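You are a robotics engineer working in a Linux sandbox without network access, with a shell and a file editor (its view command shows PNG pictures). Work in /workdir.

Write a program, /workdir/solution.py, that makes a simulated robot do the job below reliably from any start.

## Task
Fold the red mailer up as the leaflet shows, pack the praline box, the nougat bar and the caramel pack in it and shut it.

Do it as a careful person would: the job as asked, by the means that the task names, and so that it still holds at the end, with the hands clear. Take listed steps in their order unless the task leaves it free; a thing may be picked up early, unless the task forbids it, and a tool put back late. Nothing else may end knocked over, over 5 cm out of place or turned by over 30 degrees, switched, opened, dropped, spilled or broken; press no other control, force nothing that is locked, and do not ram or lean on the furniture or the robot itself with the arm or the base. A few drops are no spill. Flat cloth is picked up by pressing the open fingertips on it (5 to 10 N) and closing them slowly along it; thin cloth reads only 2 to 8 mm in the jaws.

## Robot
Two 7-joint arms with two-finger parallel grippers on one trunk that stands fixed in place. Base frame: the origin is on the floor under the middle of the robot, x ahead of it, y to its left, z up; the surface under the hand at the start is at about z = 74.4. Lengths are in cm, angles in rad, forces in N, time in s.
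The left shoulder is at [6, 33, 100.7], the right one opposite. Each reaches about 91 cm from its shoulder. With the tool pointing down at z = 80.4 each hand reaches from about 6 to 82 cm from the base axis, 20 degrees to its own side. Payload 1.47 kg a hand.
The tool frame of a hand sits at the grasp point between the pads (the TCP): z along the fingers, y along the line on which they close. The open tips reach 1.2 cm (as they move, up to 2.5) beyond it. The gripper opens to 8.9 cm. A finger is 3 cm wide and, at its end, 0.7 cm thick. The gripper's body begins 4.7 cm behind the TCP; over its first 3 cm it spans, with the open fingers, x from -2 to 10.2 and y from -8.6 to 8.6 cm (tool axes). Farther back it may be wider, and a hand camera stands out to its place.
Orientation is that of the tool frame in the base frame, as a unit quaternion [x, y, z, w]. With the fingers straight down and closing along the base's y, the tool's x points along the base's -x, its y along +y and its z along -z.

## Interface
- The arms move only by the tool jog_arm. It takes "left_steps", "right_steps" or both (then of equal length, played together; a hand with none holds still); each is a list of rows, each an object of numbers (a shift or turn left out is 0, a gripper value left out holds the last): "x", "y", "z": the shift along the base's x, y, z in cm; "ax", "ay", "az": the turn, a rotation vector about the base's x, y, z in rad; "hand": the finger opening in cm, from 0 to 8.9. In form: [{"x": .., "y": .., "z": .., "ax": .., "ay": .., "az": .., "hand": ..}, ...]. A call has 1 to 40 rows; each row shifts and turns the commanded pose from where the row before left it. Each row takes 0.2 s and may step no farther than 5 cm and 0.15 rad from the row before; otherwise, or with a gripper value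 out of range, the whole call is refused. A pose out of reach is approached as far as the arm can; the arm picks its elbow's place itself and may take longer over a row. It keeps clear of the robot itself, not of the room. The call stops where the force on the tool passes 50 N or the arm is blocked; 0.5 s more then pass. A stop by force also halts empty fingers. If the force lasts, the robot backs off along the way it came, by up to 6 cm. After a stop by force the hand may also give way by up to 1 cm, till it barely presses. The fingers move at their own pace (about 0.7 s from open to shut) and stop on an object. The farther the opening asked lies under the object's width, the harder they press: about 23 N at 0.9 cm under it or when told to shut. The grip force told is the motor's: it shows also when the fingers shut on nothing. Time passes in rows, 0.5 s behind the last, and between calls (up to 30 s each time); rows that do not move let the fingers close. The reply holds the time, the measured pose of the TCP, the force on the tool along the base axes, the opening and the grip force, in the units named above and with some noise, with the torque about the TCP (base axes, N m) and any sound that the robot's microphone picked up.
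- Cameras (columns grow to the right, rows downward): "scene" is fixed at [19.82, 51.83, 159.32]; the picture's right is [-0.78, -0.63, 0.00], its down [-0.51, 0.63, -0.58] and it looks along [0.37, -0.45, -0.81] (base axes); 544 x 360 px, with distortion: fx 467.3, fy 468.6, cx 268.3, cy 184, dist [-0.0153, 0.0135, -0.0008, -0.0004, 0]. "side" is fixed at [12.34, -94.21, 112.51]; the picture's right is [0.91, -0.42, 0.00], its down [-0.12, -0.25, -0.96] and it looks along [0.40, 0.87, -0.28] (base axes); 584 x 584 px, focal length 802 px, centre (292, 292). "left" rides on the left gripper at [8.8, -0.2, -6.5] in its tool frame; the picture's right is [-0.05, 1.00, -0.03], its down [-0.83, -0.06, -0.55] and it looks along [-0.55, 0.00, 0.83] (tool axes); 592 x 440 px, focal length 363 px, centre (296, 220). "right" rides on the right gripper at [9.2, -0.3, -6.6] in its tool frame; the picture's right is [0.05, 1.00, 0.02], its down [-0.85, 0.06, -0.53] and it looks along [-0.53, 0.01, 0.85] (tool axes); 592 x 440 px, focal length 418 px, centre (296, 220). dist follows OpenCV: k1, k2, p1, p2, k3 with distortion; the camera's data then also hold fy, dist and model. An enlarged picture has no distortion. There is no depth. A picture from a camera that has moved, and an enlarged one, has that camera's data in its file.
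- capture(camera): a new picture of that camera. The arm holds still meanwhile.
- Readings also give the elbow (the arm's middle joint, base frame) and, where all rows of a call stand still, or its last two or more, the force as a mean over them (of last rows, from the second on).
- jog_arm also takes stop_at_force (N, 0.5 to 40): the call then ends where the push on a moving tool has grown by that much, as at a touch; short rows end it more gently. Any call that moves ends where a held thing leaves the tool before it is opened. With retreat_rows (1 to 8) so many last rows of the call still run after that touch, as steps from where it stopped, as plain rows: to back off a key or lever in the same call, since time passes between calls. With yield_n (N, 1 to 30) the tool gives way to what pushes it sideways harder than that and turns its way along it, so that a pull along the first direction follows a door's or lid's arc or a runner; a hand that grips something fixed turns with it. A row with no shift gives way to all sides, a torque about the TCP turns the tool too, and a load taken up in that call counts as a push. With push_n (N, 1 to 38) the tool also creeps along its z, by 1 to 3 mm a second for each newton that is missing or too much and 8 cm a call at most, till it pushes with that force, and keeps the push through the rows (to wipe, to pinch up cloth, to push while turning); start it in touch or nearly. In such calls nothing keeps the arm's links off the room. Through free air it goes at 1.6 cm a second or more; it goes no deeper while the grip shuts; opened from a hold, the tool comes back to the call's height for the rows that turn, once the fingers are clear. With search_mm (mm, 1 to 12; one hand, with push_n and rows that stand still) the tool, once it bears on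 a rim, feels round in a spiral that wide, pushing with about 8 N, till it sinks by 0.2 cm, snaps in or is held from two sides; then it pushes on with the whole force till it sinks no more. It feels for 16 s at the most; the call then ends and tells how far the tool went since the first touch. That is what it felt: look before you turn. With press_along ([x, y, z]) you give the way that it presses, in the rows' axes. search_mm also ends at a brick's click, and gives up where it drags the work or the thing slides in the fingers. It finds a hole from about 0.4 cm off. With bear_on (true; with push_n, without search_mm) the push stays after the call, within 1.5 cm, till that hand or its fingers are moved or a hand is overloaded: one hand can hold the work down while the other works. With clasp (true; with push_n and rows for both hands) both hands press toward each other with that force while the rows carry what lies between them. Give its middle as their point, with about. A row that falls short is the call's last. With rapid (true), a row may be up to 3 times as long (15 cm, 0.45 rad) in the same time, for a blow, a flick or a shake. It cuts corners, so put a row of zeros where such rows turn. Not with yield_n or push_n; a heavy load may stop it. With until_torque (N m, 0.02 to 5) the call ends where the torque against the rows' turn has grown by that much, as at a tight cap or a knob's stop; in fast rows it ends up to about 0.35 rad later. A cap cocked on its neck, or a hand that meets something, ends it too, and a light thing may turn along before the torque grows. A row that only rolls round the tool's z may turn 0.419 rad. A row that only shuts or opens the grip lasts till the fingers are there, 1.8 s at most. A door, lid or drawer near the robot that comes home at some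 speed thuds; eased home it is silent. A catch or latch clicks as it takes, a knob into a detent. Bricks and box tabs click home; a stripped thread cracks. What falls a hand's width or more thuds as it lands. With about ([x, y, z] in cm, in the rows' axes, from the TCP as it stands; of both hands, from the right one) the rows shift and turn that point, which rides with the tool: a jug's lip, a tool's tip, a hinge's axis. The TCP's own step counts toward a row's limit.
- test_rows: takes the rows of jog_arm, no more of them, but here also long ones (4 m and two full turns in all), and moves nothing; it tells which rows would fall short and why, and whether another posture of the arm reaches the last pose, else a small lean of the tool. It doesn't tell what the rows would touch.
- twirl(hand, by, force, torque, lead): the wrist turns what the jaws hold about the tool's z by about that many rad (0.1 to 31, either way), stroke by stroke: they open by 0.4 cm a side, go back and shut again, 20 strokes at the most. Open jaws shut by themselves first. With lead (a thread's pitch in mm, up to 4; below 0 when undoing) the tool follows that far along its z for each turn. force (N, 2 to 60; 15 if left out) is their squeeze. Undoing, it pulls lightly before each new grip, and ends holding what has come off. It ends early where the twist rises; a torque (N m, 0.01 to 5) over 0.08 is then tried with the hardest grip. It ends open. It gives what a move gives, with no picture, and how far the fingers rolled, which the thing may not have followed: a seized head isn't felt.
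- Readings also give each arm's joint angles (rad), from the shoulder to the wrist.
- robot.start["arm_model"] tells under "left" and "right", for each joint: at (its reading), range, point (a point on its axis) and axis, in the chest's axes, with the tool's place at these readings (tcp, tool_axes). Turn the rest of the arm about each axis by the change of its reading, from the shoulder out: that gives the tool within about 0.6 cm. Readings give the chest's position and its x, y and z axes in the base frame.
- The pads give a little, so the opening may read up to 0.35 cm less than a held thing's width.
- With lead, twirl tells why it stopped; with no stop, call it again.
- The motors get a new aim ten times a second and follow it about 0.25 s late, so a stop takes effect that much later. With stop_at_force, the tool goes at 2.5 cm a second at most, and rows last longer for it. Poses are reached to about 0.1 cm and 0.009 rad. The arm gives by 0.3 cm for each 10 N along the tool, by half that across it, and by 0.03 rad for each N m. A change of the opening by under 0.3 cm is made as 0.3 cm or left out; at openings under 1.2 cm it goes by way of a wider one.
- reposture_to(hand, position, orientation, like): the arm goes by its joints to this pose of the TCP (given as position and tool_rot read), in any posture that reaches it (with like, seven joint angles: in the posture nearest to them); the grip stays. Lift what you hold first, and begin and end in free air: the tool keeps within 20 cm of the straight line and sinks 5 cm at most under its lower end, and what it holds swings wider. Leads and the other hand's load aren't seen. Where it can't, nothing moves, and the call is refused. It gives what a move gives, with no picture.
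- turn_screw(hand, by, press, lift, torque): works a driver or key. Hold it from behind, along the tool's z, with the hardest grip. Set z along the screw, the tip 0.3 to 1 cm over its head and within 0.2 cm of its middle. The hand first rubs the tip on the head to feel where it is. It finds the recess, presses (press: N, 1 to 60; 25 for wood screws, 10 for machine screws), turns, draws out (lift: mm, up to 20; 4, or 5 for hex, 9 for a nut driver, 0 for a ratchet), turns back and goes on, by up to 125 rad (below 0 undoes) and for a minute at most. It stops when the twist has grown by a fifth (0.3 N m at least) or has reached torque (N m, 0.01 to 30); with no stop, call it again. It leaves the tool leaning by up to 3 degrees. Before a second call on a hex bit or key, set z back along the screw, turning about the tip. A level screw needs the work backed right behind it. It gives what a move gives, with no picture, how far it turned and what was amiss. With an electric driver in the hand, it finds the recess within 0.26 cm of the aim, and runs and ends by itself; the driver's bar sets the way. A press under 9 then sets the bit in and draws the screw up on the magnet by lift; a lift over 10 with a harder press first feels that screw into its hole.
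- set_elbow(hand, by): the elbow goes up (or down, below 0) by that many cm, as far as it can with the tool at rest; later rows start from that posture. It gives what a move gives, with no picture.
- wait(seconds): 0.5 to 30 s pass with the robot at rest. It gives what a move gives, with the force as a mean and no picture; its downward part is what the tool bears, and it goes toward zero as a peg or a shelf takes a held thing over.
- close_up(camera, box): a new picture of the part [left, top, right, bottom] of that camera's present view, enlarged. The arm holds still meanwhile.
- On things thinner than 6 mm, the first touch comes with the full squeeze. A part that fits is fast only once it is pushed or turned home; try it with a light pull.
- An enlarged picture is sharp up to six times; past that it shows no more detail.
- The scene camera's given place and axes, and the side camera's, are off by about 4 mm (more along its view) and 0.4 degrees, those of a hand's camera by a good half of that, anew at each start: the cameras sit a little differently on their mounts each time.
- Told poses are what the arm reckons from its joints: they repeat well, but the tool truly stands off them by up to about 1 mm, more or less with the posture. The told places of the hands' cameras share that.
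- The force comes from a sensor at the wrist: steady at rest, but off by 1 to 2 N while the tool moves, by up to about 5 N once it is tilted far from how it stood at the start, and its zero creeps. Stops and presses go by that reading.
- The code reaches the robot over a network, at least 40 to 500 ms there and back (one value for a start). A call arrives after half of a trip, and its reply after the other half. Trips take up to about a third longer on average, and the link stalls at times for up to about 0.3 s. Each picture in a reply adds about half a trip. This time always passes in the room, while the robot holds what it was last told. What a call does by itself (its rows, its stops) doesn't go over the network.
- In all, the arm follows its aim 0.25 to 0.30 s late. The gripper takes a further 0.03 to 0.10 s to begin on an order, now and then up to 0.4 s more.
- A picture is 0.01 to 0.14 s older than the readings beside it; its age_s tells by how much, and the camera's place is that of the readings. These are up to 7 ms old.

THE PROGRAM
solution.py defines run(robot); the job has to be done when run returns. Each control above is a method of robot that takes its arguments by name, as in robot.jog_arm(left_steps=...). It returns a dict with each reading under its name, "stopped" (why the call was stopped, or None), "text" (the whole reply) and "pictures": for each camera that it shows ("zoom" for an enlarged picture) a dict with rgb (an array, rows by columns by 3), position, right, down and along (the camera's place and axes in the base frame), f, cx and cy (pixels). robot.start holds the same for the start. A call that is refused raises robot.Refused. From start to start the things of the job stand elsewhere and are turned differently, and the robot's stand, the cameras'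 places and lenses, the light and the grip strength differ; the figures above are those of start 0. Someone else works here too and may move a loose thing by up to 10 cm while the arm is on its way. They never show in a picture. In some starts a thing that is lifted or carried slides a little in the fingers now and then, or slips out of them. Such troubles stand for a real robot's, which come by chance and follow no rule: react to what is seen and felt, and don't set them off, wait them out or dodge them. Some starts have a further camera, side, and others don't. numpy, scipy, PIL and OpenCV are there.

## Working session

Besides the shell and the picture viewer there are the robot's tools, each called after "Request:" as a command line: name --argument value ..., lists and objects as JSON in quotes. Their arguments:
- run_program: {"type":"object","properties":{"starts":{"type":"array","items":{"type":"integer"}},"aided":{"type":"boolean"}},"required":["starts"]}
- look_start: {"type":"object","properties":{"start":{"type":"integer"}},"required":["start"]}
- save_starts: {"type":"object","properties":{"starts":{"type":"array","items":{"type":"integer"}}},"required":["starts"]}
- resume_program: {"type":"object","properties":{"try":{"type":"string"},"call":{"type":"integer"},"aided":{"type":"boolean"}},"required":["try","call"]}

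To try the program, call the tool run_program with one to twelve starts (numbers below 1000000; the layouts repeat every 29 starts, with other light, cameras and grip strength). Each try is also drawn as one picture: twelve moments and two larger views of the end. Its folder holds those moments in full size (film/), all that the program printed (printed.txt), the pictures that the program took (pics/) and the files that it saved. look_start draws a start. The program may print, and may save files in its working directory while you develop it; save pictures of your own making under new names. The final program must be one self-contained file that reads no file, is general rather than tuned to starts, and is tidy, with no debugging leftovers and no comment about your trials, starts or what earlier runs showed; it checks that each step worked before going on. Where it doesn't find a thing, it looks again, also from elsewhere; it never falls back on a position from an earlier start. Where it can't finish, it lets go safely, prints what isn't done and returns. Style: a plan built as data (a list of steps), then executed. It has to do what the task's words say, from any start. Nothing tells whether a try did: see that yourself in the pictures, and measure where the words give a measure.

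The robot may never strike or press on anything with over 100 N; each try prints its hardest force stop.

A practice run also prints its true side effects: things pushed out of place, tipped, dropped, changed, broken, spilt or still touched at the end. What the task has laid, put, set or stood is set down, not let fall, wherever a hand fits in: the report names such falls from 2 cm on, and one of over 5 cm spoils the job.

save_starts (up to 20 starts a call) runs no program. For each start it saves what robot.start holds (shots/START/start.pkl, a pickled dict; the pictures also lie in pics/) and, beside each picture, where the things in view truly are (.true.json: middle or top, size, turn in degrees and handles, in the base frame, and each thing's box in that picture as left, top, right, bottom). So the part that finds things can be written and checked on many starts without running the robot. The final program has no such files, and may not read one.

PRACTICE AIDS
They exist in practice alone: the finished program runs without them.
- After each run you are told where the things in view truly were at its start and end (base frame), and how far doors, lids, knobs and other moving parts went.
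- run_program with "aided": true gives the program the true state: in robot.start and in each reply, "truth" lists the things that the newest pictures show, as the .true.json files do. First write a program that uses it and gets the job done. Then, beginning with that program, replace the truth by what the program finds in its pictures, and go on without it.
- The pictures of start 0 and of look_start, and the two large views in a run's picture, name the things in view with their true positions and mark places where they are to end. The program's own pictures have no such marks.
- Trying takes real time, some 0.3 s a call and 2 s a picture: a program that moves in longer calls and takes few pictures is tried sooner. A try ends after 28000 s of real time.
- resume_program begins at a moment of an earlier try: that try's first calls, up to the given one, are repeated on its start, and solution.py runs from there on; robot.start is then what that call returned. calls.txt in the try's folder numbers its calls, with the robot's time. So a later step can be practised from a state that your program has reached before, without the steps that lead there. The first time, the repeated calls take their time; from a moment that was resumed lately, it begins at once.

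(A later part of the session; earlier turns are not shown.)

```bash
cd /workdir && sed -n 1,360p dev/fold.py
```

```text
# ---------------------------------------------------------------- standing by and holding

def standby(h, u=-2):
    """Beside the mailer, with its near side in the camera's view."""
    return vec(u, 22 * h, CRUISE), facing(h * V), WIDE


def hover(job, h, point, height):
    """Brings that hand's camera to where it looks straight down on the point."""
    def pose(roll):
        axes = leaning(heading(bearing(point - job.shoulder(h)) + roll), -32)
        return vec(*point[:2], height) - axes @ (9, 0, -6.5), axes, WIDE

    job.travel(h, pose(job.easiest((0, -45 * h, -90 * h, -120 * h, 90 * h), lambda roll: [(h, [pose(roll)])])))


def let_go(job, h, opening):
    job.grip(h, opening)
    job.move(h, [backed(job.shifted(h))], slack=3)


def release(job, h):
    if job.place(h)[2] < 20:
        let_go(job, h, job.width(h) + 1.5)


def park(job, h):
    if job.holds.pop(h, None) is hold_wall:
        let_go(job, h, 3)
    if np.linalg.norm(job.place(h) - job.aloft(h, standby(h))[0]) > 2:
        job.travel(h, standby(h))


def press_on(job, h, point, lean, opening, force):
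    job.travel(h, tips_at(point + 1.3 * W, facing(h * V, v=lean * h), opening))
    require(job.touch(h, -2.1 * W, step=0.15), "there is no card under the holding hand")
    job.bear_down(h, force)


def hold_base(job, h):
    press_on(job, h, vec(0, 3 * h, CARD), 20, 5, 26)


def hold_floor(job, h):
    press_on(job, h, vec(0, 0.5 * h, CARD), 20, 0, 26)


def hold_rim(job, h):
    press_on(job, h, vec(-1.6, 9.5 * h, RIM), 9, 5, 26)


def hold_beside_lid(job, h):
    """Leans well out of the lid's way; so slanted, a harder press would squeeze the box out from under the fingers."""
    press_on(job, h, vec(0, 10.05 * h, RIM), 22, 8, 9)


def side_grip(h):
    return tips_at((-2.2, 8.94 * h, 5.2), facing(-U, u=-10), 4.4)


def hold_wall(job, h, *then):
    """Pinches a finished side wall, which also keeps the box from turning."""
    job.travel(h, side_grip(h), *then)
    require(0.6 < job.grip(h, 0) < 1.5, "the side wall is not between the fingers")


def locate(job, h):
    """Has that hand find the mailer from beside it, or else from higher up; gives how far it has moved."""
    first = job.frame
    for _ in range(4):
        park(job, h)
        last = job.frame
        if not job.look(h):
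            job.travel(h, lifted(standby(h), 46))
            require(job.look(h), "the mailer is not to be seen as it should be by now")
        elif job.frame.distance(last) < 3:
            return job.frame.distance(first)
    raise Trouble("the mailer's place stays uncertain")


def hold(job, h, how):
    """Pins the mailer with one hand, and has the other look where it now lies."""
    for _ in range(3):
        if job.holds.get(h) is not how:
            if job.holds.get(h) is hold_wall:
                park(job, h)
            locate(job, -h)
            job.holds[h] = how
            how(job, h)
        if locate(job, -h) < 2:
            return
        park(job, h)
    raise Trouble("the mailer does not stay in its place")


def feel_card(job, h, axes):
    """Touches the flat card with the outer finger; gives the height of its upper face."""
    idle = job.force(h)
    require(job.touch(h, -2 * W, step=0.07), "there is no card under the finger")
    return (job.place(h) + pad_offset(axes, WIDE, h * V))[2] + (job.force(h) - idle)[2] / 23


# ---------------------------------------------------------------- finding and placing the blank

def spot_blank(job):
    job.frame = WORKPLACE
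    hover(job, RIGHT, vec(0, -38, 0), 55)
    for u, v in ((0, 6), (12, 12), (-8, 0), (10, -6)):
        hover(job, LEFT, vec(u, v, 0), 55)
        view = job.view(LEFT)
        frame, met = fit([view], BLANK, search(view, BLANK, WORKPLACE.moved(u, v, 0), 25, range(-90, 91, 4)), (), 1)
        if met > 0.6:
            return frame
    raise Trouble("the flat mailer is not to be seen")


def find_blank(job):
    """Finds the flat mailer, and learns from four views of it and a touch how the cameras sit on their mounts."""
    job.frame, views = spot_blank(job), []
    for h in NAME:
        hover(job, h, vec(6, 4 * h, 0), 42)
        views.append(job.view(h))
        job.tables[h] = views[-1].surroundings(job.frame.to_base(BLANK))
        park(job, h)
        views.append(job.view(h))
    axes = facing(U, v=6)
    job.frame, met = fit(views, BLANK, job.frame, job.mounts.values(), 1)
    require(met > 0.6, "the views of the flat mailer do not agree")
    job.travel(LEFT, pad_at((0, 8, CARD + 1.2), axes, WIDE, V))
    level = feel_card(job, LEFT, axes) - CARD - 0.09
    job.frame, _ = fit(views, BLANK, job.frame.moved(0, 0, 0, level), job.mounts.values())
    st(job, 'found %.2f dz %.2f' % (met, level))


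def second_side_strokes(job, frame):
    """The right side's strokes, allowing for the way the box creeps while the left side is rolled."""
    return [(RIGHT, job.frame.poses_from(frame.moved(0.7, 0, 4), stroke))
            for stroke in (roll_and_rock(RIGHT), side_stroke(RIGHT))]


def folding_strokes(job, frame):
    """The strokes of folding that ask most of the arms, were the blank to lie there."""
    strokes = [(h, ear_stroke(h, end)) for h in NAME for end in (BACK, FRONT)] + [(LEFT, side_stroke(LEFT))]
    return second_side_strokes(job, frame) + [(h, job.frame.poses_from(frame, stroke)) for h, stroke in strokes]


def other_places(frame):
    """Places for the blank within the depth of table that it takes up now, the nearest first."""
    def extent(place):
        points = place.to_base(BLANK[:, 0])
        return points[:, 0].min(), points[:, 0].max(), points[:, 1].max()

    near, far, left = extent(frame)
    places = []
    for share, x, y in itertools.product((1, 0.75, 0.5, 0.25, 0), (0, 0.5, 1), (0, 2, 4, 7)):
        low, high, side = extent(Frame((0, 0, 0), share * frame.yaw))
        origin = (1 - x) * (near - low) + x * (far + 1 - high), left - side - y, frame.origin[2]
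        places.append(Frame(origin, share * frame.yaw))
    return sorted(places, key=frame.distance)


def drag(job, goal):
    """Slides the blank to the goal with a hand on each side flap; the hands go farther, as they creep on it."""
    shift, angle = 1.15 * job.frame.from_base(goal.origin), 1.3 * (goal.yaw - job.frame.yaw)
    shares = np.linspace(0, 1, int(np.linalg.norm(shift) + abs(angle) / 4) + 3)

    def slid(pose):
        return [Frame(t * shift, t * angle).poses_to_base([pose])[0] for t in shares]

    for h in NAME:
        job.travel(h, *slid(tips_at((0, 13 * h, 1.4), facing(h * V, v=10 * h), 5)))
        require(job.touch(h, -2 * W), "there is no card under the hand")
    job.move_both({h: [job.shifted(h, -0.6 * W)] * 2 + slid(job.shifted(h, -0.6 * W)) for h in NAME})
    st(job, 'dragged to %s %.0f' % (shift, angle), LEFT, RIGHT)
    job.move_both({h: [job.shifted(h, 3 * W)] for h in NAME}, 1)
    job.frame = goal
    for h in NAME:
        park(job, h)


def place_blank(job):
    """Moves the blank only if the arms cannot do every fold where it lies."""
    goal = None
    for _ in range(3):
        hold(job, LEFT, hold_base)
        if job.leeway(folding_strokes(job, job.frame)) > 0.14:
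            return
        goal = goal or job.easiest(other_places(job.frame), partial(folding_strokes, job), 0.24)
        drag(job, goal)


# ---------------------------------------------------------------- getting a flat flap between the fingers

def lift_edge(job, h, hinge, length, push, sink):
    """Raises a flap that lies flat, by the friction of one pad on its cut edge, and goes round that edge."""
    axes, out = facing(U, v=6 * h), h * V

    def at(radius, angle=0.0, up=0.0):
        return pad_at(on_arc(hinge, out, radius, angle) + up * W, axes, WIDE, out)

    job.descend(h, at(length - 1.4, up=0.9))
    idle = job.force(h)
    level = feel_card(job, h, axes)
    hinge = hinge + (level - CARD) * W
    job.move(h, [at(length - 1.4, up=0.6), at(length + 0.6, up=0.6), at(length + 0.6), at(length + 0.6)], 1)
    st(job, 'level %.2f' % level, h, idle=idle)
    hinge = hinge + (max(0, (job.force(h) - idle)[2] - 0.4) / 23 - sink) * W
    bite = 0.2
    for _ in range(4):
        job.move(h, [at(length - bite)], 0.3)
        felt = (job.force(h) - idle) @ out
        st(job, 'bite %.2f' % bite, h, idle=idle)
        if felt > push - 0.7:
            break
        bite += (push + 0.3 - felt) / 14
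    job.move(h, [at(length - bite + 0.3 * bite * sin(t), t) for t in (0.5, 1, 2, 4, 7, 10, *range(15, 71, 5))], 0.7)
    st(job, 'top', h, idle=idle)
    job.move(h, [at(length + 1.0, t) for t in np.linspace(70, 15, 5)], 1.5)


def flap_grip(h, hinge, radius, lean):
    """The pinch on a flap that stands at 65 degrees."""
    return tips_at(on_arc(hinge + CARD / 2 * W, h * V, radius, 65), facing(U, lean, 25 * h), 0)


def flap_stroke(h, hinge, length, lift):
    """The key poses of raising a flap and then lifting by it."""
    return [pad_at(hinge + (length + out) * h * V + up * W, facing(U, v=lean * h), WIDE, h * V)
            for out, up, lean in ((-1.4, 7, 6), (0.6, 0, 6), (2, 0.5, 25))] + lift + [backed(lift[-1])]


def take_flap(job, h, hinge, length, push, lift):
    """Raises a flat flap on that hand's side and pinches it, ready for the lift."""
    axes, out, grasp = facing(U, v=25 * h), h * V, lift[0]
    across = grasp[1][:, 1] * np.sign(grasp[1][:, 1] @ out)
    stroke = flap_stroke(h, hinge, length, lift)
    job.travel(h, *stroke)
    for extra, sink in ((0, 0), (1.5, 0.06), (1.5, 0.13), (3, 0)):
        lift_edge(job, h, hinge, length, push + extra, sink)
        job.move(h, [pad_at(on_arc(hinge + CARD / 2 * W, out, length, t) + 1.3 * axes[:, 2], axes, 4, out)
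                     for t in np.linspace(16.5, 63.5, 8)], 1)
        job.move(h, [(grasp[0] - (g - CARD) / 2 * across, grasp[1], g) for g in (4, 3.3, 2.6, 1.9, 1.3)], 0.6)
        job.move(h, [grasp] * 4)
        st(job, 'taken', h)
        if has_card(job, h):
            return
        job.move(h, [job.shifted(h, 5 * W), stroke[0]], 1.5)
    raise Trouble("the flap does not come off the table")


def has_card(job, h):
    return 0.12 < job.width(h) < 0.8


# ---------------------------------------------------------------- front and back wall

def ear_hinge(h, end):
    return vec(9.5 * end, 9.0 * h, 0)


def with_wall(pose, end, angle):
    return swung(pose, vec(5.9 * end, 0, CARD / 2), -end * V, angle)


def wall_grip(h, end, angle, opening=0):
    """A pinch on the front wall's top or on the back wall's flat ear, with that wall at the angle."""
    v, slant = (4, 10) if end == FRONT else (12.4, 39)
    upright = facing(h * V, v=slant * h)
    point, axes, _ = with_wall(tips_at((5.9 * end, v * h, 4), upright, 0), end, angle - 90)
    if end == FRONT and angle < 90:
        return point + (axes - upright)[:, 2], upright, opening
    return point, axes, opening


def wall_ways(end):
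    """The ways to raise a wall: which hand lifts it, leaning how far, and up to which angle."""
    ways = itertools.product((end, -end), (70, 60, 80), (25, 35, 15))
    return [(h, lean, top) for h, top, lean in ways if top - lean <= 45]


def wall_lift(end, h, lean, top):
    grasp = flap_grip(h, ear_hinge(h, end), 1.8, lean * end)
    return [with_wall(grasp, end, t) for t in range(0, top + 1, 5)]


def wall_strokes(end, h, lean, top):
    first, bent, last = (wall_grip(-h, end, angle, 3.6) for angle in (top, 133, 84))
    return [(h, flap_stroke(h, ear_hinge(h, end), 5.45, wall_lift(end, h, lean, top)[::2])),
            (-h, [backed(first, 6), first, bent, last, backed(last)])]


def raise_wall(job, end):
    """One hand lifts the wall by an ear; the other takes it over and bends it well past upright, so that it stays."""
    h, lean, top = way = job.easiest(wall_ways(end), lambda way: wall_strokes(end, *way))
    lift, takeover = wall_lift(end, h, lean, top), dict(wall_strokes(end, *way))[-h]
    hold(job, -h, hold_base)
    take_flap(job, h, ear_hinge(h, end), 5.45, 5, lift)
    job.raised.add(("wall", end))
    job.move(h, lift, 1)
    st(job, 'up', h)
    require(has_card(job, h), "the ear slid out of the fingers")
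    del job.holds[-h]
    job.travel(-h, *takeover)
    job.move(-h, [takeover[1]], 1)
    job.grip(-h, 0)
    st(job, 'both', -h, h)
    require(job.width(-h) > 0.12, "the wall is not between the fingers")
    let_go(job, h, 5)
    st(job, 'one', -h, h)
    park(job, h)
    job.move(-h, [wall_grip(-h, end, t) for t in np.linspace(top, 133, 14)])
    st(job, 'over', -h)
    require(has_card(job, -h), "the wall slid out of the fingers")
    job.wait(12)
    job.move(-h, [wall_grip(-h, end, t) for t in np.linspace(133, 84, 10)])
    let_go(job, -h, 3)


# ---------------------------------------------------------------- ears and wings

def behind_flap(h, end, hinge, radius, angle, axes):
    """The shut fingers against the back of a flap that turns about an upright crease."""
    along = cos(angle) * h * V - sin(angle) * end * U
    push = -sin(angle) * h * V - cos(angle) * end * U
    bulk = 1.6 * abs(axes[:, 0] @ push) + 0.7 * abs(axes[:, 1] @ push) + CARD / 2
    return tips_at(hinge + radius * along - bulk * push, axes, 0)


def ear_pose(h, end, angle, wide=0):
    leans = ((10, -15, -25), (30, 27, 20)) if end == BACK else ((6, 10, 15), (3, 10, 20))
    u, v = (np.interp(angle, (0, 60, 155), lean) for lean in leans)
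    hinge = vec(6.1 * end, 9.0 * h, np.interp(angle, (0, 45), (2.8, 2.4)) + wide / 4)
    return behind_flap(h, end, hinge, np.interp(angle, (0, 45), (5, 4.2)) + wide, angle, facing(h * V, u, v * h))


def wing_pose(h, angle, wide=0):
    axes = facing(h * V, np.interp(angle, (0, 60, 155), (5, -5, -28)), 18 * h)
    return behind_flap(h, BACK, vec(5.9, 8.2 * h, 12.3), 4.6 + wide, angle, axes)


def sweep_stroke(pose_at, first, last):
    """From beside a flap round behind it, along with it, and back till it no longer follows."""
    arc = [pose_at(t) for t in np.linspace(first, last, 22)]
    return [pose_at(first + 5, 4)] + arc + [(pose_at(t)[0], arc[-1][1], 0) for t in np.linspace(last, 70, 8)]


def ear_stroke(h, end):
    return sweep_stroke(partial(ear_pose, h, end), -20 if end == BACK else -32, 168)


def wing_stroke(h):
    return sweep_stroke(partial(wing_pose, h), -18, 182)


def sweep(job, h, stroke):
    """Sweeps a flap round and holds it there so that the crease sets."""
    job.travel(h, *stroke)
    job.move(h, stroke[1:2])
    require(not job.move(h, stroke[1:-8], 1, stop_at_force=15), "the flap is caught")
```

```bash
cd /workdir && sed -n 360,700p dev/fold.py; cat dev/plan.py
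```

```text
    require(not job.move(h, stroke[1:-8], 1, stop_at_force=15), "the flap is caught")
    job.wait(11)
    st(job, 'swept', h)
    job.move(h, stroke[-8:], 1.5)


def fold_ear(job, h, end):
    hold(job, -h, hold_base)
    sweep(job, h, ear_stroke(h, end))
    job.travel(h, standby(h) if end == BACK else standby(h, 5))
    require(not job.sees_card(h, grid((6.5, 7.1), (9.9, 10.9), 0, 0.1) * (end, h, 1)), "the ear still sticks out")


def fold_wing(job, h):
    hold(job, -h, hold_wall)
    sweep(job, h, wing_stroke(h))
    park(job, h)
    require(not job.sees_card(h, grid((6, 7), (11, 12.5), 14, 0.1) * (1, h, 1)), "the wing still sticks out")


# ---------------------------------------------------------------- side walls

def side_lift(h):
    fold = vec(0, 16.92 * h, CARD / 2)
    grasp = flap_grip(h, fold * V, 3.4, 0)

    def at(angle):
        point, axes, _ = swung(grasp, fold, h * U, 0.35 * angle)
        return point - fold + on_arc(vec(0, 9.3 * h, CARD / 2), h * V, 7.55 - min(angle, 70) / 65, angle), axes, 0

    return [at(t) for t in np.linspace(0, 88, 19)], [at(t) for t in np.linspace(88, 55, 6)]


def side_stroke(h):
    return flap_stroke(h, 16.92 * h * V, 6.73, sum(side_lift(h), [])[::3])


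def rolling_leeway(job, shift):
    frame = job.frame.moved(shift, 0, 0)
    strokes = [(LEFT, job.frame.poses_from(frame, roll_and_rock(LEFT))), *second_side_strokes(job, frame)]
    return min(job.posture(h, stroke, firm=True)[0] for h, stroke in strokes)


def raise_side(job, h, how):
    """Creases a side's folds, with the inner wall as the handle; a cramped arm then slides the box farther off."""
    lift, relax = side_lift(h)
    hold(job, -h, how)
    take_flap(job, h, 16.92 * h * V, 6.73, 7, lift + relax)
    job.move(h, lift, 1)
    st(job, '88', h)
    require(has_card(job, h), "the side wall slid out of the fingers")
    job.wait(10)
    job.move(h, relax, 1)
    st(job, '55', h)
    del job.holds[-h]
    job.rise(-h)
    if h == LEFT:
        shift = max(range(9), key=lambda shift: rolling_leeway(job, shift) - 0.01 * shift)
        st(job, 'way %.2f shift %d' % (rolling_leeway(job, shift), shift))
        job.move(h, [job.shifted(h, shift * U)], 0.7)
        job.frame = job.frame.moved(shift, 0, 0)
    let_go(job, h, 5)
    st(job, 'left', h)


def hold_ears(job, h):
    """Stands the fingertips on the top edges of a side's two ears and draws both long walls upright by them.

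    The first draw leaves the fingers near the ears' tips, so they take hold again farther back.
    """
    above = tips_at((0.3, 9.55 * h, 9), turn(W, 7 * h) @ facing(h * V, v=2 * h), 8.9)
    job.travel(h, above)
    for force, openings in ((6, (7.5, 6, 4.5)), (9, (7.8, 6.7))):
        job.move(h, [lifted(job.shifted(h), above[0][2] + 1), above], 1)
        require(job.touch(h, -3 * W, 4), "the ears are not under the fingers")
        job.push(h, job.shifted(h), force, 3, stay=True)
        for opening in openings:
            job.push(h, job.shifted(h, vec(-0.06, -0.06 * h, 0), opening), force, 3, stay=True)
            st(job, 'drawn %.2f' % (job.place(h)[2] - tip_reach(job.width(h))), h)
    require(job.place(h)[2] - tip_reach(job.width(h)) > 5.9, "the fingers slid off the ears")


def roll_stroke(h):
    """From beside the inner wall over the top with it, till it hangs down inside."""
    axes, out = facing(-U, u=-14), h * V
    fold = vec(1.6, 9.1 * h, 7.65)

    def at(t):
        point = fold + 4.8 * (cos(t) * W - sin(t) * out) + CARD / 2 * (cos(t) * out + sin(t) * W)
        point += np.interp(t, (70, 110, 180), (0.65, 0, -0.5)) * out
        return pad_at(point, axes, 6 if t < 90 else np.interp(t, (90, 115), (10.6, 9.5)) - point @ out, -out)

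    return [pad_at((1.6, 19.5 * h, 10.5), axes, 6, -out)] + [at(t) for t in np.linspace(30, 180, 26)]


def second_roll_stroke(h):
    """For a side that has sprung open again: the outer finger sets it upright before the roll is finished."""
    roll = roll_stroke(h)
    return [pad_at(on_arc(vec(1.6, 9.6 * h, 0), h * V, 6.4, t), roll[0][1], 8.9, h * V)
            for t in np.linspace(28, 88, 9)] + roll[13:]


def rocked(h, pose, angle):
    return swung(pose, vec(0, 8.94 * h, 4), h * U, angle)


def roll_and_rock(h):
    roll = roll_stroke(h)
    return roll[:1] + roll[1::5] + [rocked(h, roll[-1], 5), roll[-1]]


def rock(job, h, angle):
    _, across, up = job.shifted(h)[1][:, 2]
    turning = np.linspace(0, angle - bearing((-up, h * across)), 5)
    job.move(h, [rocked(h, job.shifted(h), t) for t in turning], resume=False)


def press_home(job, h):
    """Pinches the doubled wall, and presses and rocks it ever harder till its tabs click into their slots."""
    heard, upright = job.clicks, job.shifted(h)[1]
    job.grip(h, 1.0)
    job.push(h, job.shifted(h), 14, 10)
    for angle, force in ((0, 12), (5, 28), (6, 35), (8, 39), (0, 39), (7, 42), (0, 25), (5, 36)):
        if job.clicks == heard:
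            rock(job, h, angle)
            job.lean_in(h, force)
            st(job, 'press %d %.2f' % (angle, job.place(h)[2]), h)
    job.lean_in(h, 35)
    st(job, 'final', h)
    rock(job, h, 0)
    st(job, 'home %.2f %s' % (job.place(h)[2], np.round(job.joints(h), 1)), h)
    job.move(h, [(job.place(h) + up * W, upright, opening) for up, opening in ((0.1, 1), (1, 3))], 0.5)
    job.move(h, [job.shifted(h, 8 * W)])


def is_rolled(job, h):
    for hand in (h, -h):
        park(job, hand)
    job.raised.add(("side", h))
    if not job.look(h, 0.8):
        job.raised.remove(("side", h))
    return ("side", h) in job.raised


def roll_side(job, h, how):
    """Rolls the inner wall over the ears with one finger, the other backing the outer wall, and presses it home."""
    heard, again = job.clicks, ("inner wall", h) in job.raised
    if not (again and is_rolled(job, h)):
        locate(job, -h)
        job.holds[-h] = how
        how(job, -h)
        stroke = second_roll_stroke(h) if again else roll_stroke(h)
        job.travel(h, stroke[0], *roll_and_rock(h)[1:], firm=True)
        job.raised.add(("inner wall", h))
        job.move(h, stroke, 1)
        st(job, 'rolled', h)
        press_home(job, h)
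        require(is_rolled(job, h), "the side wall springs open again")
    if job.clicks == heard:
        hold_rim(job, h)
        job.lean_in(h, 38)
        st(job, 'seated', h)


# ---------------------------------------------------------------- packing

def closing_strokes(job, frame):
    """The strokes of packing and shutting that ask most of the arms, were the box to stand there."""
    strokes = [(RIGHT, sum(lid_strokes(RIGHT), [])), (RIGHT, [(3 * W, leaning(-U, 12), 0)]),
               (LEFT, [on_lid(LEFT, 35), on_lid(LEFT, 90)])]
    for h in NAME:
        strokes += [(h, wing_stroke(h)), (h, [side_grip(h)])]
    return [(h, job.frame.poses_from(frame, stroke)) for h, stroke in strokes]


def place_box(job, h):
    """Slides the box by a side wall, within the patch that the blank lay on, if the arms need that for the rest."""
    locate(job, -h)
    places = itertools.starmap(job.frame.moved, itertools.product((0, -3, -6, 3), (0, -4, -8), (0, -10, -20, 10)))
    goal = job.easiest(sorted(places, key=job.frame.distance), partial(closing_strokes, job), 0.2)
    if job.frame.distance(goal) > 0:
        grasp = job.frame.poses_from(goal, [side_grip(h)])[0]
        hold_wall(job, h, grasp)
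        job.move(h, [(*grasp[:2], 0)], 0.7)
        job.frame = goal
        st(job, 'moved', h)
        let_go(job, h, 3)
        require(locate(job, -h) < 2, "the box did not come along")


def find_sweet(job, h, sweet):
    """Looks the table over, then measures the sweet from close above; other spots get round any glare."""
    for spot in ((0, -32), (12, -20), (-12, -40), (12, -44), (-10, -18), (6, -4)):
        hover(job, h, job.frame.from_base(WORKPLACE.to_base((*spot, 0))), 55)
        if rough := spot_sweet(job.view(h), job.frame, sweet, 1):
            inward = heading(bearing(job.shoulder(h) - rough[0]))
            for aside in (0 * U, 9 * inward, 9 * np.cross(W, inward), -9 * np.cross(W, inward)):
                hover(job, h, rough[0] + aside, 30)
                if top := spot_sweet(job.view(h), job.frame, sweet, 0.35):
                    st(job, 'item %s %.0f %.2f %.2f' % (job.frame.to_base(top[0])[:2], bearing(top[1]) + job.frame.yaw, *top[2:]))
                    return top
    raise Trouble("it is not to be seen")


def carry_stroke(middle, axis, width, along, goal, way):
    """From the grasp low over the table, turning clear of the box, then over the rim and down to the goal."""
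    turning, lean, longer, sign = way
    axes = leaning(sign * axis, lean)
    grasp = tips_at(middle + (0.5 + 1.25 * abs(sin(lean))) * W, axes, width)[0]
    angle = (bearing(along) - bearing(sign * axis) + 180) % 360 - 180
    angle -= longer * 360 * np.sign(angle)
    clear = vec(grasp[0] if turning is None else turning, np.clip(grasp[1], -40, -29), 6.5)
    place = goal + turn(W, angle) @ (grasp - middle)
    return ([(point, axes, None) for point in (grasp, vec(*grasp[:2], 6.5))]
            + [(clear, turn(W, t) @ axes, None) for t in np.linspace(0, angle, 4)]
            + [(point, leaning(along, lean), None) for point in
               (vec(place[0], -23, 6.5), vec(place[0], -19, 11.5), vec(*place[:2], 11.5), place)])


def set_down(job, h, pose, width):
    job.descend(h, (pose[0] + 0.9 * W, *pose[1:]))
    job.carrying = False
    require(job.touch(h, -(pose[0][2] - 0.5) * W, 2), "it does not come to rest")
    st(job, 'laid %.2f' % (job.place(h)[2] - pose[0][2]), h)
    job.grip(h, width + 0.7)
    job.move(h, [job.shifted(h, 9 * W)], 1.5)


def is_packed(job, h, sweet, goal):
    locate(job, h)
    view = job.view(h)
    share = job.share(view, wrapping(view, sweet), grid((-5, 4), (-3, 8), goal[2] + SWEET_HEIGHT, 0.2))
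    st(job, 'packed %.2f' % share)
    return share > 0.06


def pack(job, sweet, along, goal, leans):
    """Lays a sweet on the pile in the box, lengthwise along the given way; if it sits badly, it is put back."""
    h = RIGHT
    park(job, -h)
    if is_packed(job, h, sweet, goal):
        return
    middle, axis, length, width = find_sweet(job, h, sweet)
    axis = axis * np.sign(axis @ middle)
    stroke = partial(carry_stroke, middle, axis, width, along, goal)
    signs = [sign for sign in (1, -1) if sign > 0 or np.any(np.abs(middle - 11 * axis)[:2] > (11, 18))]
    way = job.easiest(itertools.product((None, 8, 18), leans, (0, 1), signs), lambda way: [(h, stroke(way))])
    pick, *carry, put = stroke(way)
    job.travel(h, (*pick[:2], width + 1.8), *carry, put, force=6)
    held = job.grip(h, width - 0.7)
    st(job, 'picked', h)
    require(abs(held - width) < 0.5, "it is not between the fingers")
    job.carrying = True
    job.move(h, carry)
    under = job.frame.to_base(goal + carry[-1][0] - put[0])
    slid = overhang(job.view(h), sweet, under, job.frame.axes @ along) - length / 2
    st(job, 'slid %.2f' % slid, h)
    known = job.frame
    if job.look(-h) and job.frame.distance(known) < 0.6:
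        job.frame = known
    shift = -slid * along * (abs(slid) > 0.3)
    job.move(h, [(carry[-1][0] + shift, *put[1:])])
    if abs(slid) > 1.6 or job.move(h, [(put[0] + shift + 1.2 * W, *put[1:])], 0.5, stop_at_force=5):
        job.move(h, carry[::-1])
        set_down(job, h, pick, width)
        raise Trouble("it does not go into the box")
    set_down(job, h, (put[0] + shift, *put[1:]), width)
    require(is_packed(job, h, sweet, goal), "it is not in the box")


# ---------------------------------------------------------------- the lid

def hook(h, u, w, lean=-8, v=2.8):
    """The shut fingers with the corner of their tips that faces the lid at this place."""
    axes = facing(U, lean, np.interp(w, (9, 20), (10, 35)) * h)
    return tips_at(vec(u, v * h, w) - 1.4 * axes[:, 0], axes, 0)


def lid_strokes(h):
    """Laying the lid down; then bending the tuck over the front wall and lifting it over the rim."""
    arc = [on_arc(LID_CREASE + vec(2.8, 0, 0.6), U, *at)[::2] for at in np.linspace((15.5, 85), (16.3, 140), 7)]
    lay = (11, 26), (11, 22.7), *arc, (-6.5, 15.7), (-8.2, 9.3, -8, 0)
    bend = ((-9.5, 5.6, -8, 0), (-9.5, 1.3, -4, 0), (-8, 1.4, 0, 0), (-6.9, 2.4, 0, 0), (-6.8, 5, 4, 1.4),
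            (-6.6, 8, 7), (-4.7, 8, 6))
    return [hook(h, *at) for at in lay], [hook(h, *at) for at in bend]


def on_lid(h, angle):
    return tips_at(on_arc(LID_CREASE, U, 7, 90 + angle) + vec(0.7, 4.5 * h, 0.65), facing(h * V, v=25 * h), 0)


def shut_lid(job, h):
    """One hand guides the tuck in behind the front wall, like a shoehorn, while the other presses the lid down."""
    def press(first, last):
        arc = [on_lid(-h, t) for t in np.linspace(first, last, 6)]
        require(not job.move(-h, arc, 0.5, stop_at_force=15), "the lid sticks")
        st(job, 'pressed to %d' % last, -h, h)

    hold(job, -h, hold_beside_lid)
    lay, bend = lid_strokes(h)
    job.travel(h, *lay, *bend)
    require(not job.move(h, lay, 1.5, stop_at_force=7), "a wing catches on the rim")
    st(job, 'down', h, -h)
    job.push(-h, swung(job.shifted(-h), vec(0, -9.45 * h, RIM), -h * U, 14), 9, stay=True)
    job.bear_down(-h, 30)
    st(job, 'firm', h, -h)
    require(not job.move(h, bend, 0.3, stop_at_force=25), "the tuck does not bend")
    st(job, 'bent %s' % job.place(h), h, -h)
    require(job.touch(h, -1.5 * W), "the front wall is not under the finger")
    job.bear_down(h, 15)
    st(job, 'horn %s' % job.place(h), h)
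    del job.holds[-h]
    job.travel(-h, on_lid(-h, 35), on_lid(-h, 90))
    press(35, 50)
    job.push(h, swung(job.shifted(h), vec(-5.9, 0, RIM), V, -10), 15, stay=True)
    st(job, 'tilted', h, -h)
    press(50, 69)
    job.move(h, [job.shifted(h, vec(0, 0, 1.2)), job.shifted(h, vec(-3, 0, 3))], 0.5)
    park(job, h)
    press(69, 86)
    job.touch(-h, -1.3 * W, 7)
    st(job, 'home %.2f' % (job.place(-h)[2] - on_lid(-h, 90)[0][2]), -h)
    job.wait(10)
    park(job, -h)
    for hand in NAME:
        require(job.look(hand, 0.8), "the tuck is not inside")
    require(not job.sees_card(h, grid((-5, -1), (10.2, 10.8), RIM, 0.2) * (1, -h, 1)), "the lid gapes")

# ---------------------------------------------------------------- the plan

PLAN = [
    ("find the flat mailer", find_blank, ()),
    ("bring it within reach", place_blank, ()),
    ("raise the front wall", raise_wall, (FRONT,)),
    ("raise the back wall", raise_wall, (BACK,)),
    ("fold the right back ear in", fold_ear, (RIGHT, BACK)),
    ("fold the right front ear in", fold_ear, (RIGHT, FRONT)),
    ("fold the left back ear in", fold_ear, (LEFT, BACK)),
    ("fold the left front ear in", fold_ear, (LEFT, FRONT)),
    ("raise the left side wall", raise_side, (LEFT, hold_base)),
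    ("roll the left inner wall in", roll_side, (LEFT, hold_ears)),
    ("raise the right side wall", raise_side, (RIGHT, hold_floor)),
    ("roll the right inner wall in", roll_side, (RIGHT, hold_rim)),
    ("bring the box within reach", place_box, (LEFT,)),
    ("pack the praline box", pack, (Sweet("blue", 10, 5.4), -U, vec(0.25, 0, 0.3), (12,))),
    ("pack the nougat bar", pack, (Sweet("yellow", 11, 3.5), -V, vec(-1.1, 0, 1.9), (0, 10, -10, 20, -20))),
    ("pack the caramel pack", pack, (Sweet("green", 8.6, 4.6), -V, vec(-1.1, 0, 3.5), (0, 10, -10, 20, -20))),
    ("fold the left wing in", fold_wing, (LEFT,)),
    ("fold the right wing in", fold_wing, (RIGHT,)),
    ("shut the lid", shut_lid, (RIGHT,)),
]


def stand_back(job):
    """Lets go of whatever is held and takes both hands out of the way."""
    job.carrying, job.holds = False, {}
    for h in sorted(NAME, key=lambda h: -job.place(h)[2]):
        for action in (release, park):
            try:
                action(job, h)
            except (Trouble, job.robot.Refused) as trouble:
                print(f"The {NAME[h]} hand could not stand back: {trouble}")


def attempt(job, what, step, arguments):
    for _ in range(TRIES):
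        try:
            st(job, '==' + what)
            step(job, *arguments)
            return True
        except (Trouble, job.robot.Refused) as trouble:
            st(job, 'TROUBLE %s' % trouble, LEFT, RIGHT)
            print(f"Could not {what}: {trouble}")
            stand_back(job)
    return False


def run(robot):
    job = Job(robot)
    for done, step in enumerate(PLAN):
        if not attempt(job, *step):
            print("Not done:", "; ".join(what for what, _, _ in PLAN[done:]))
            return
    print("The mailer is folded, packed and shut.")
```

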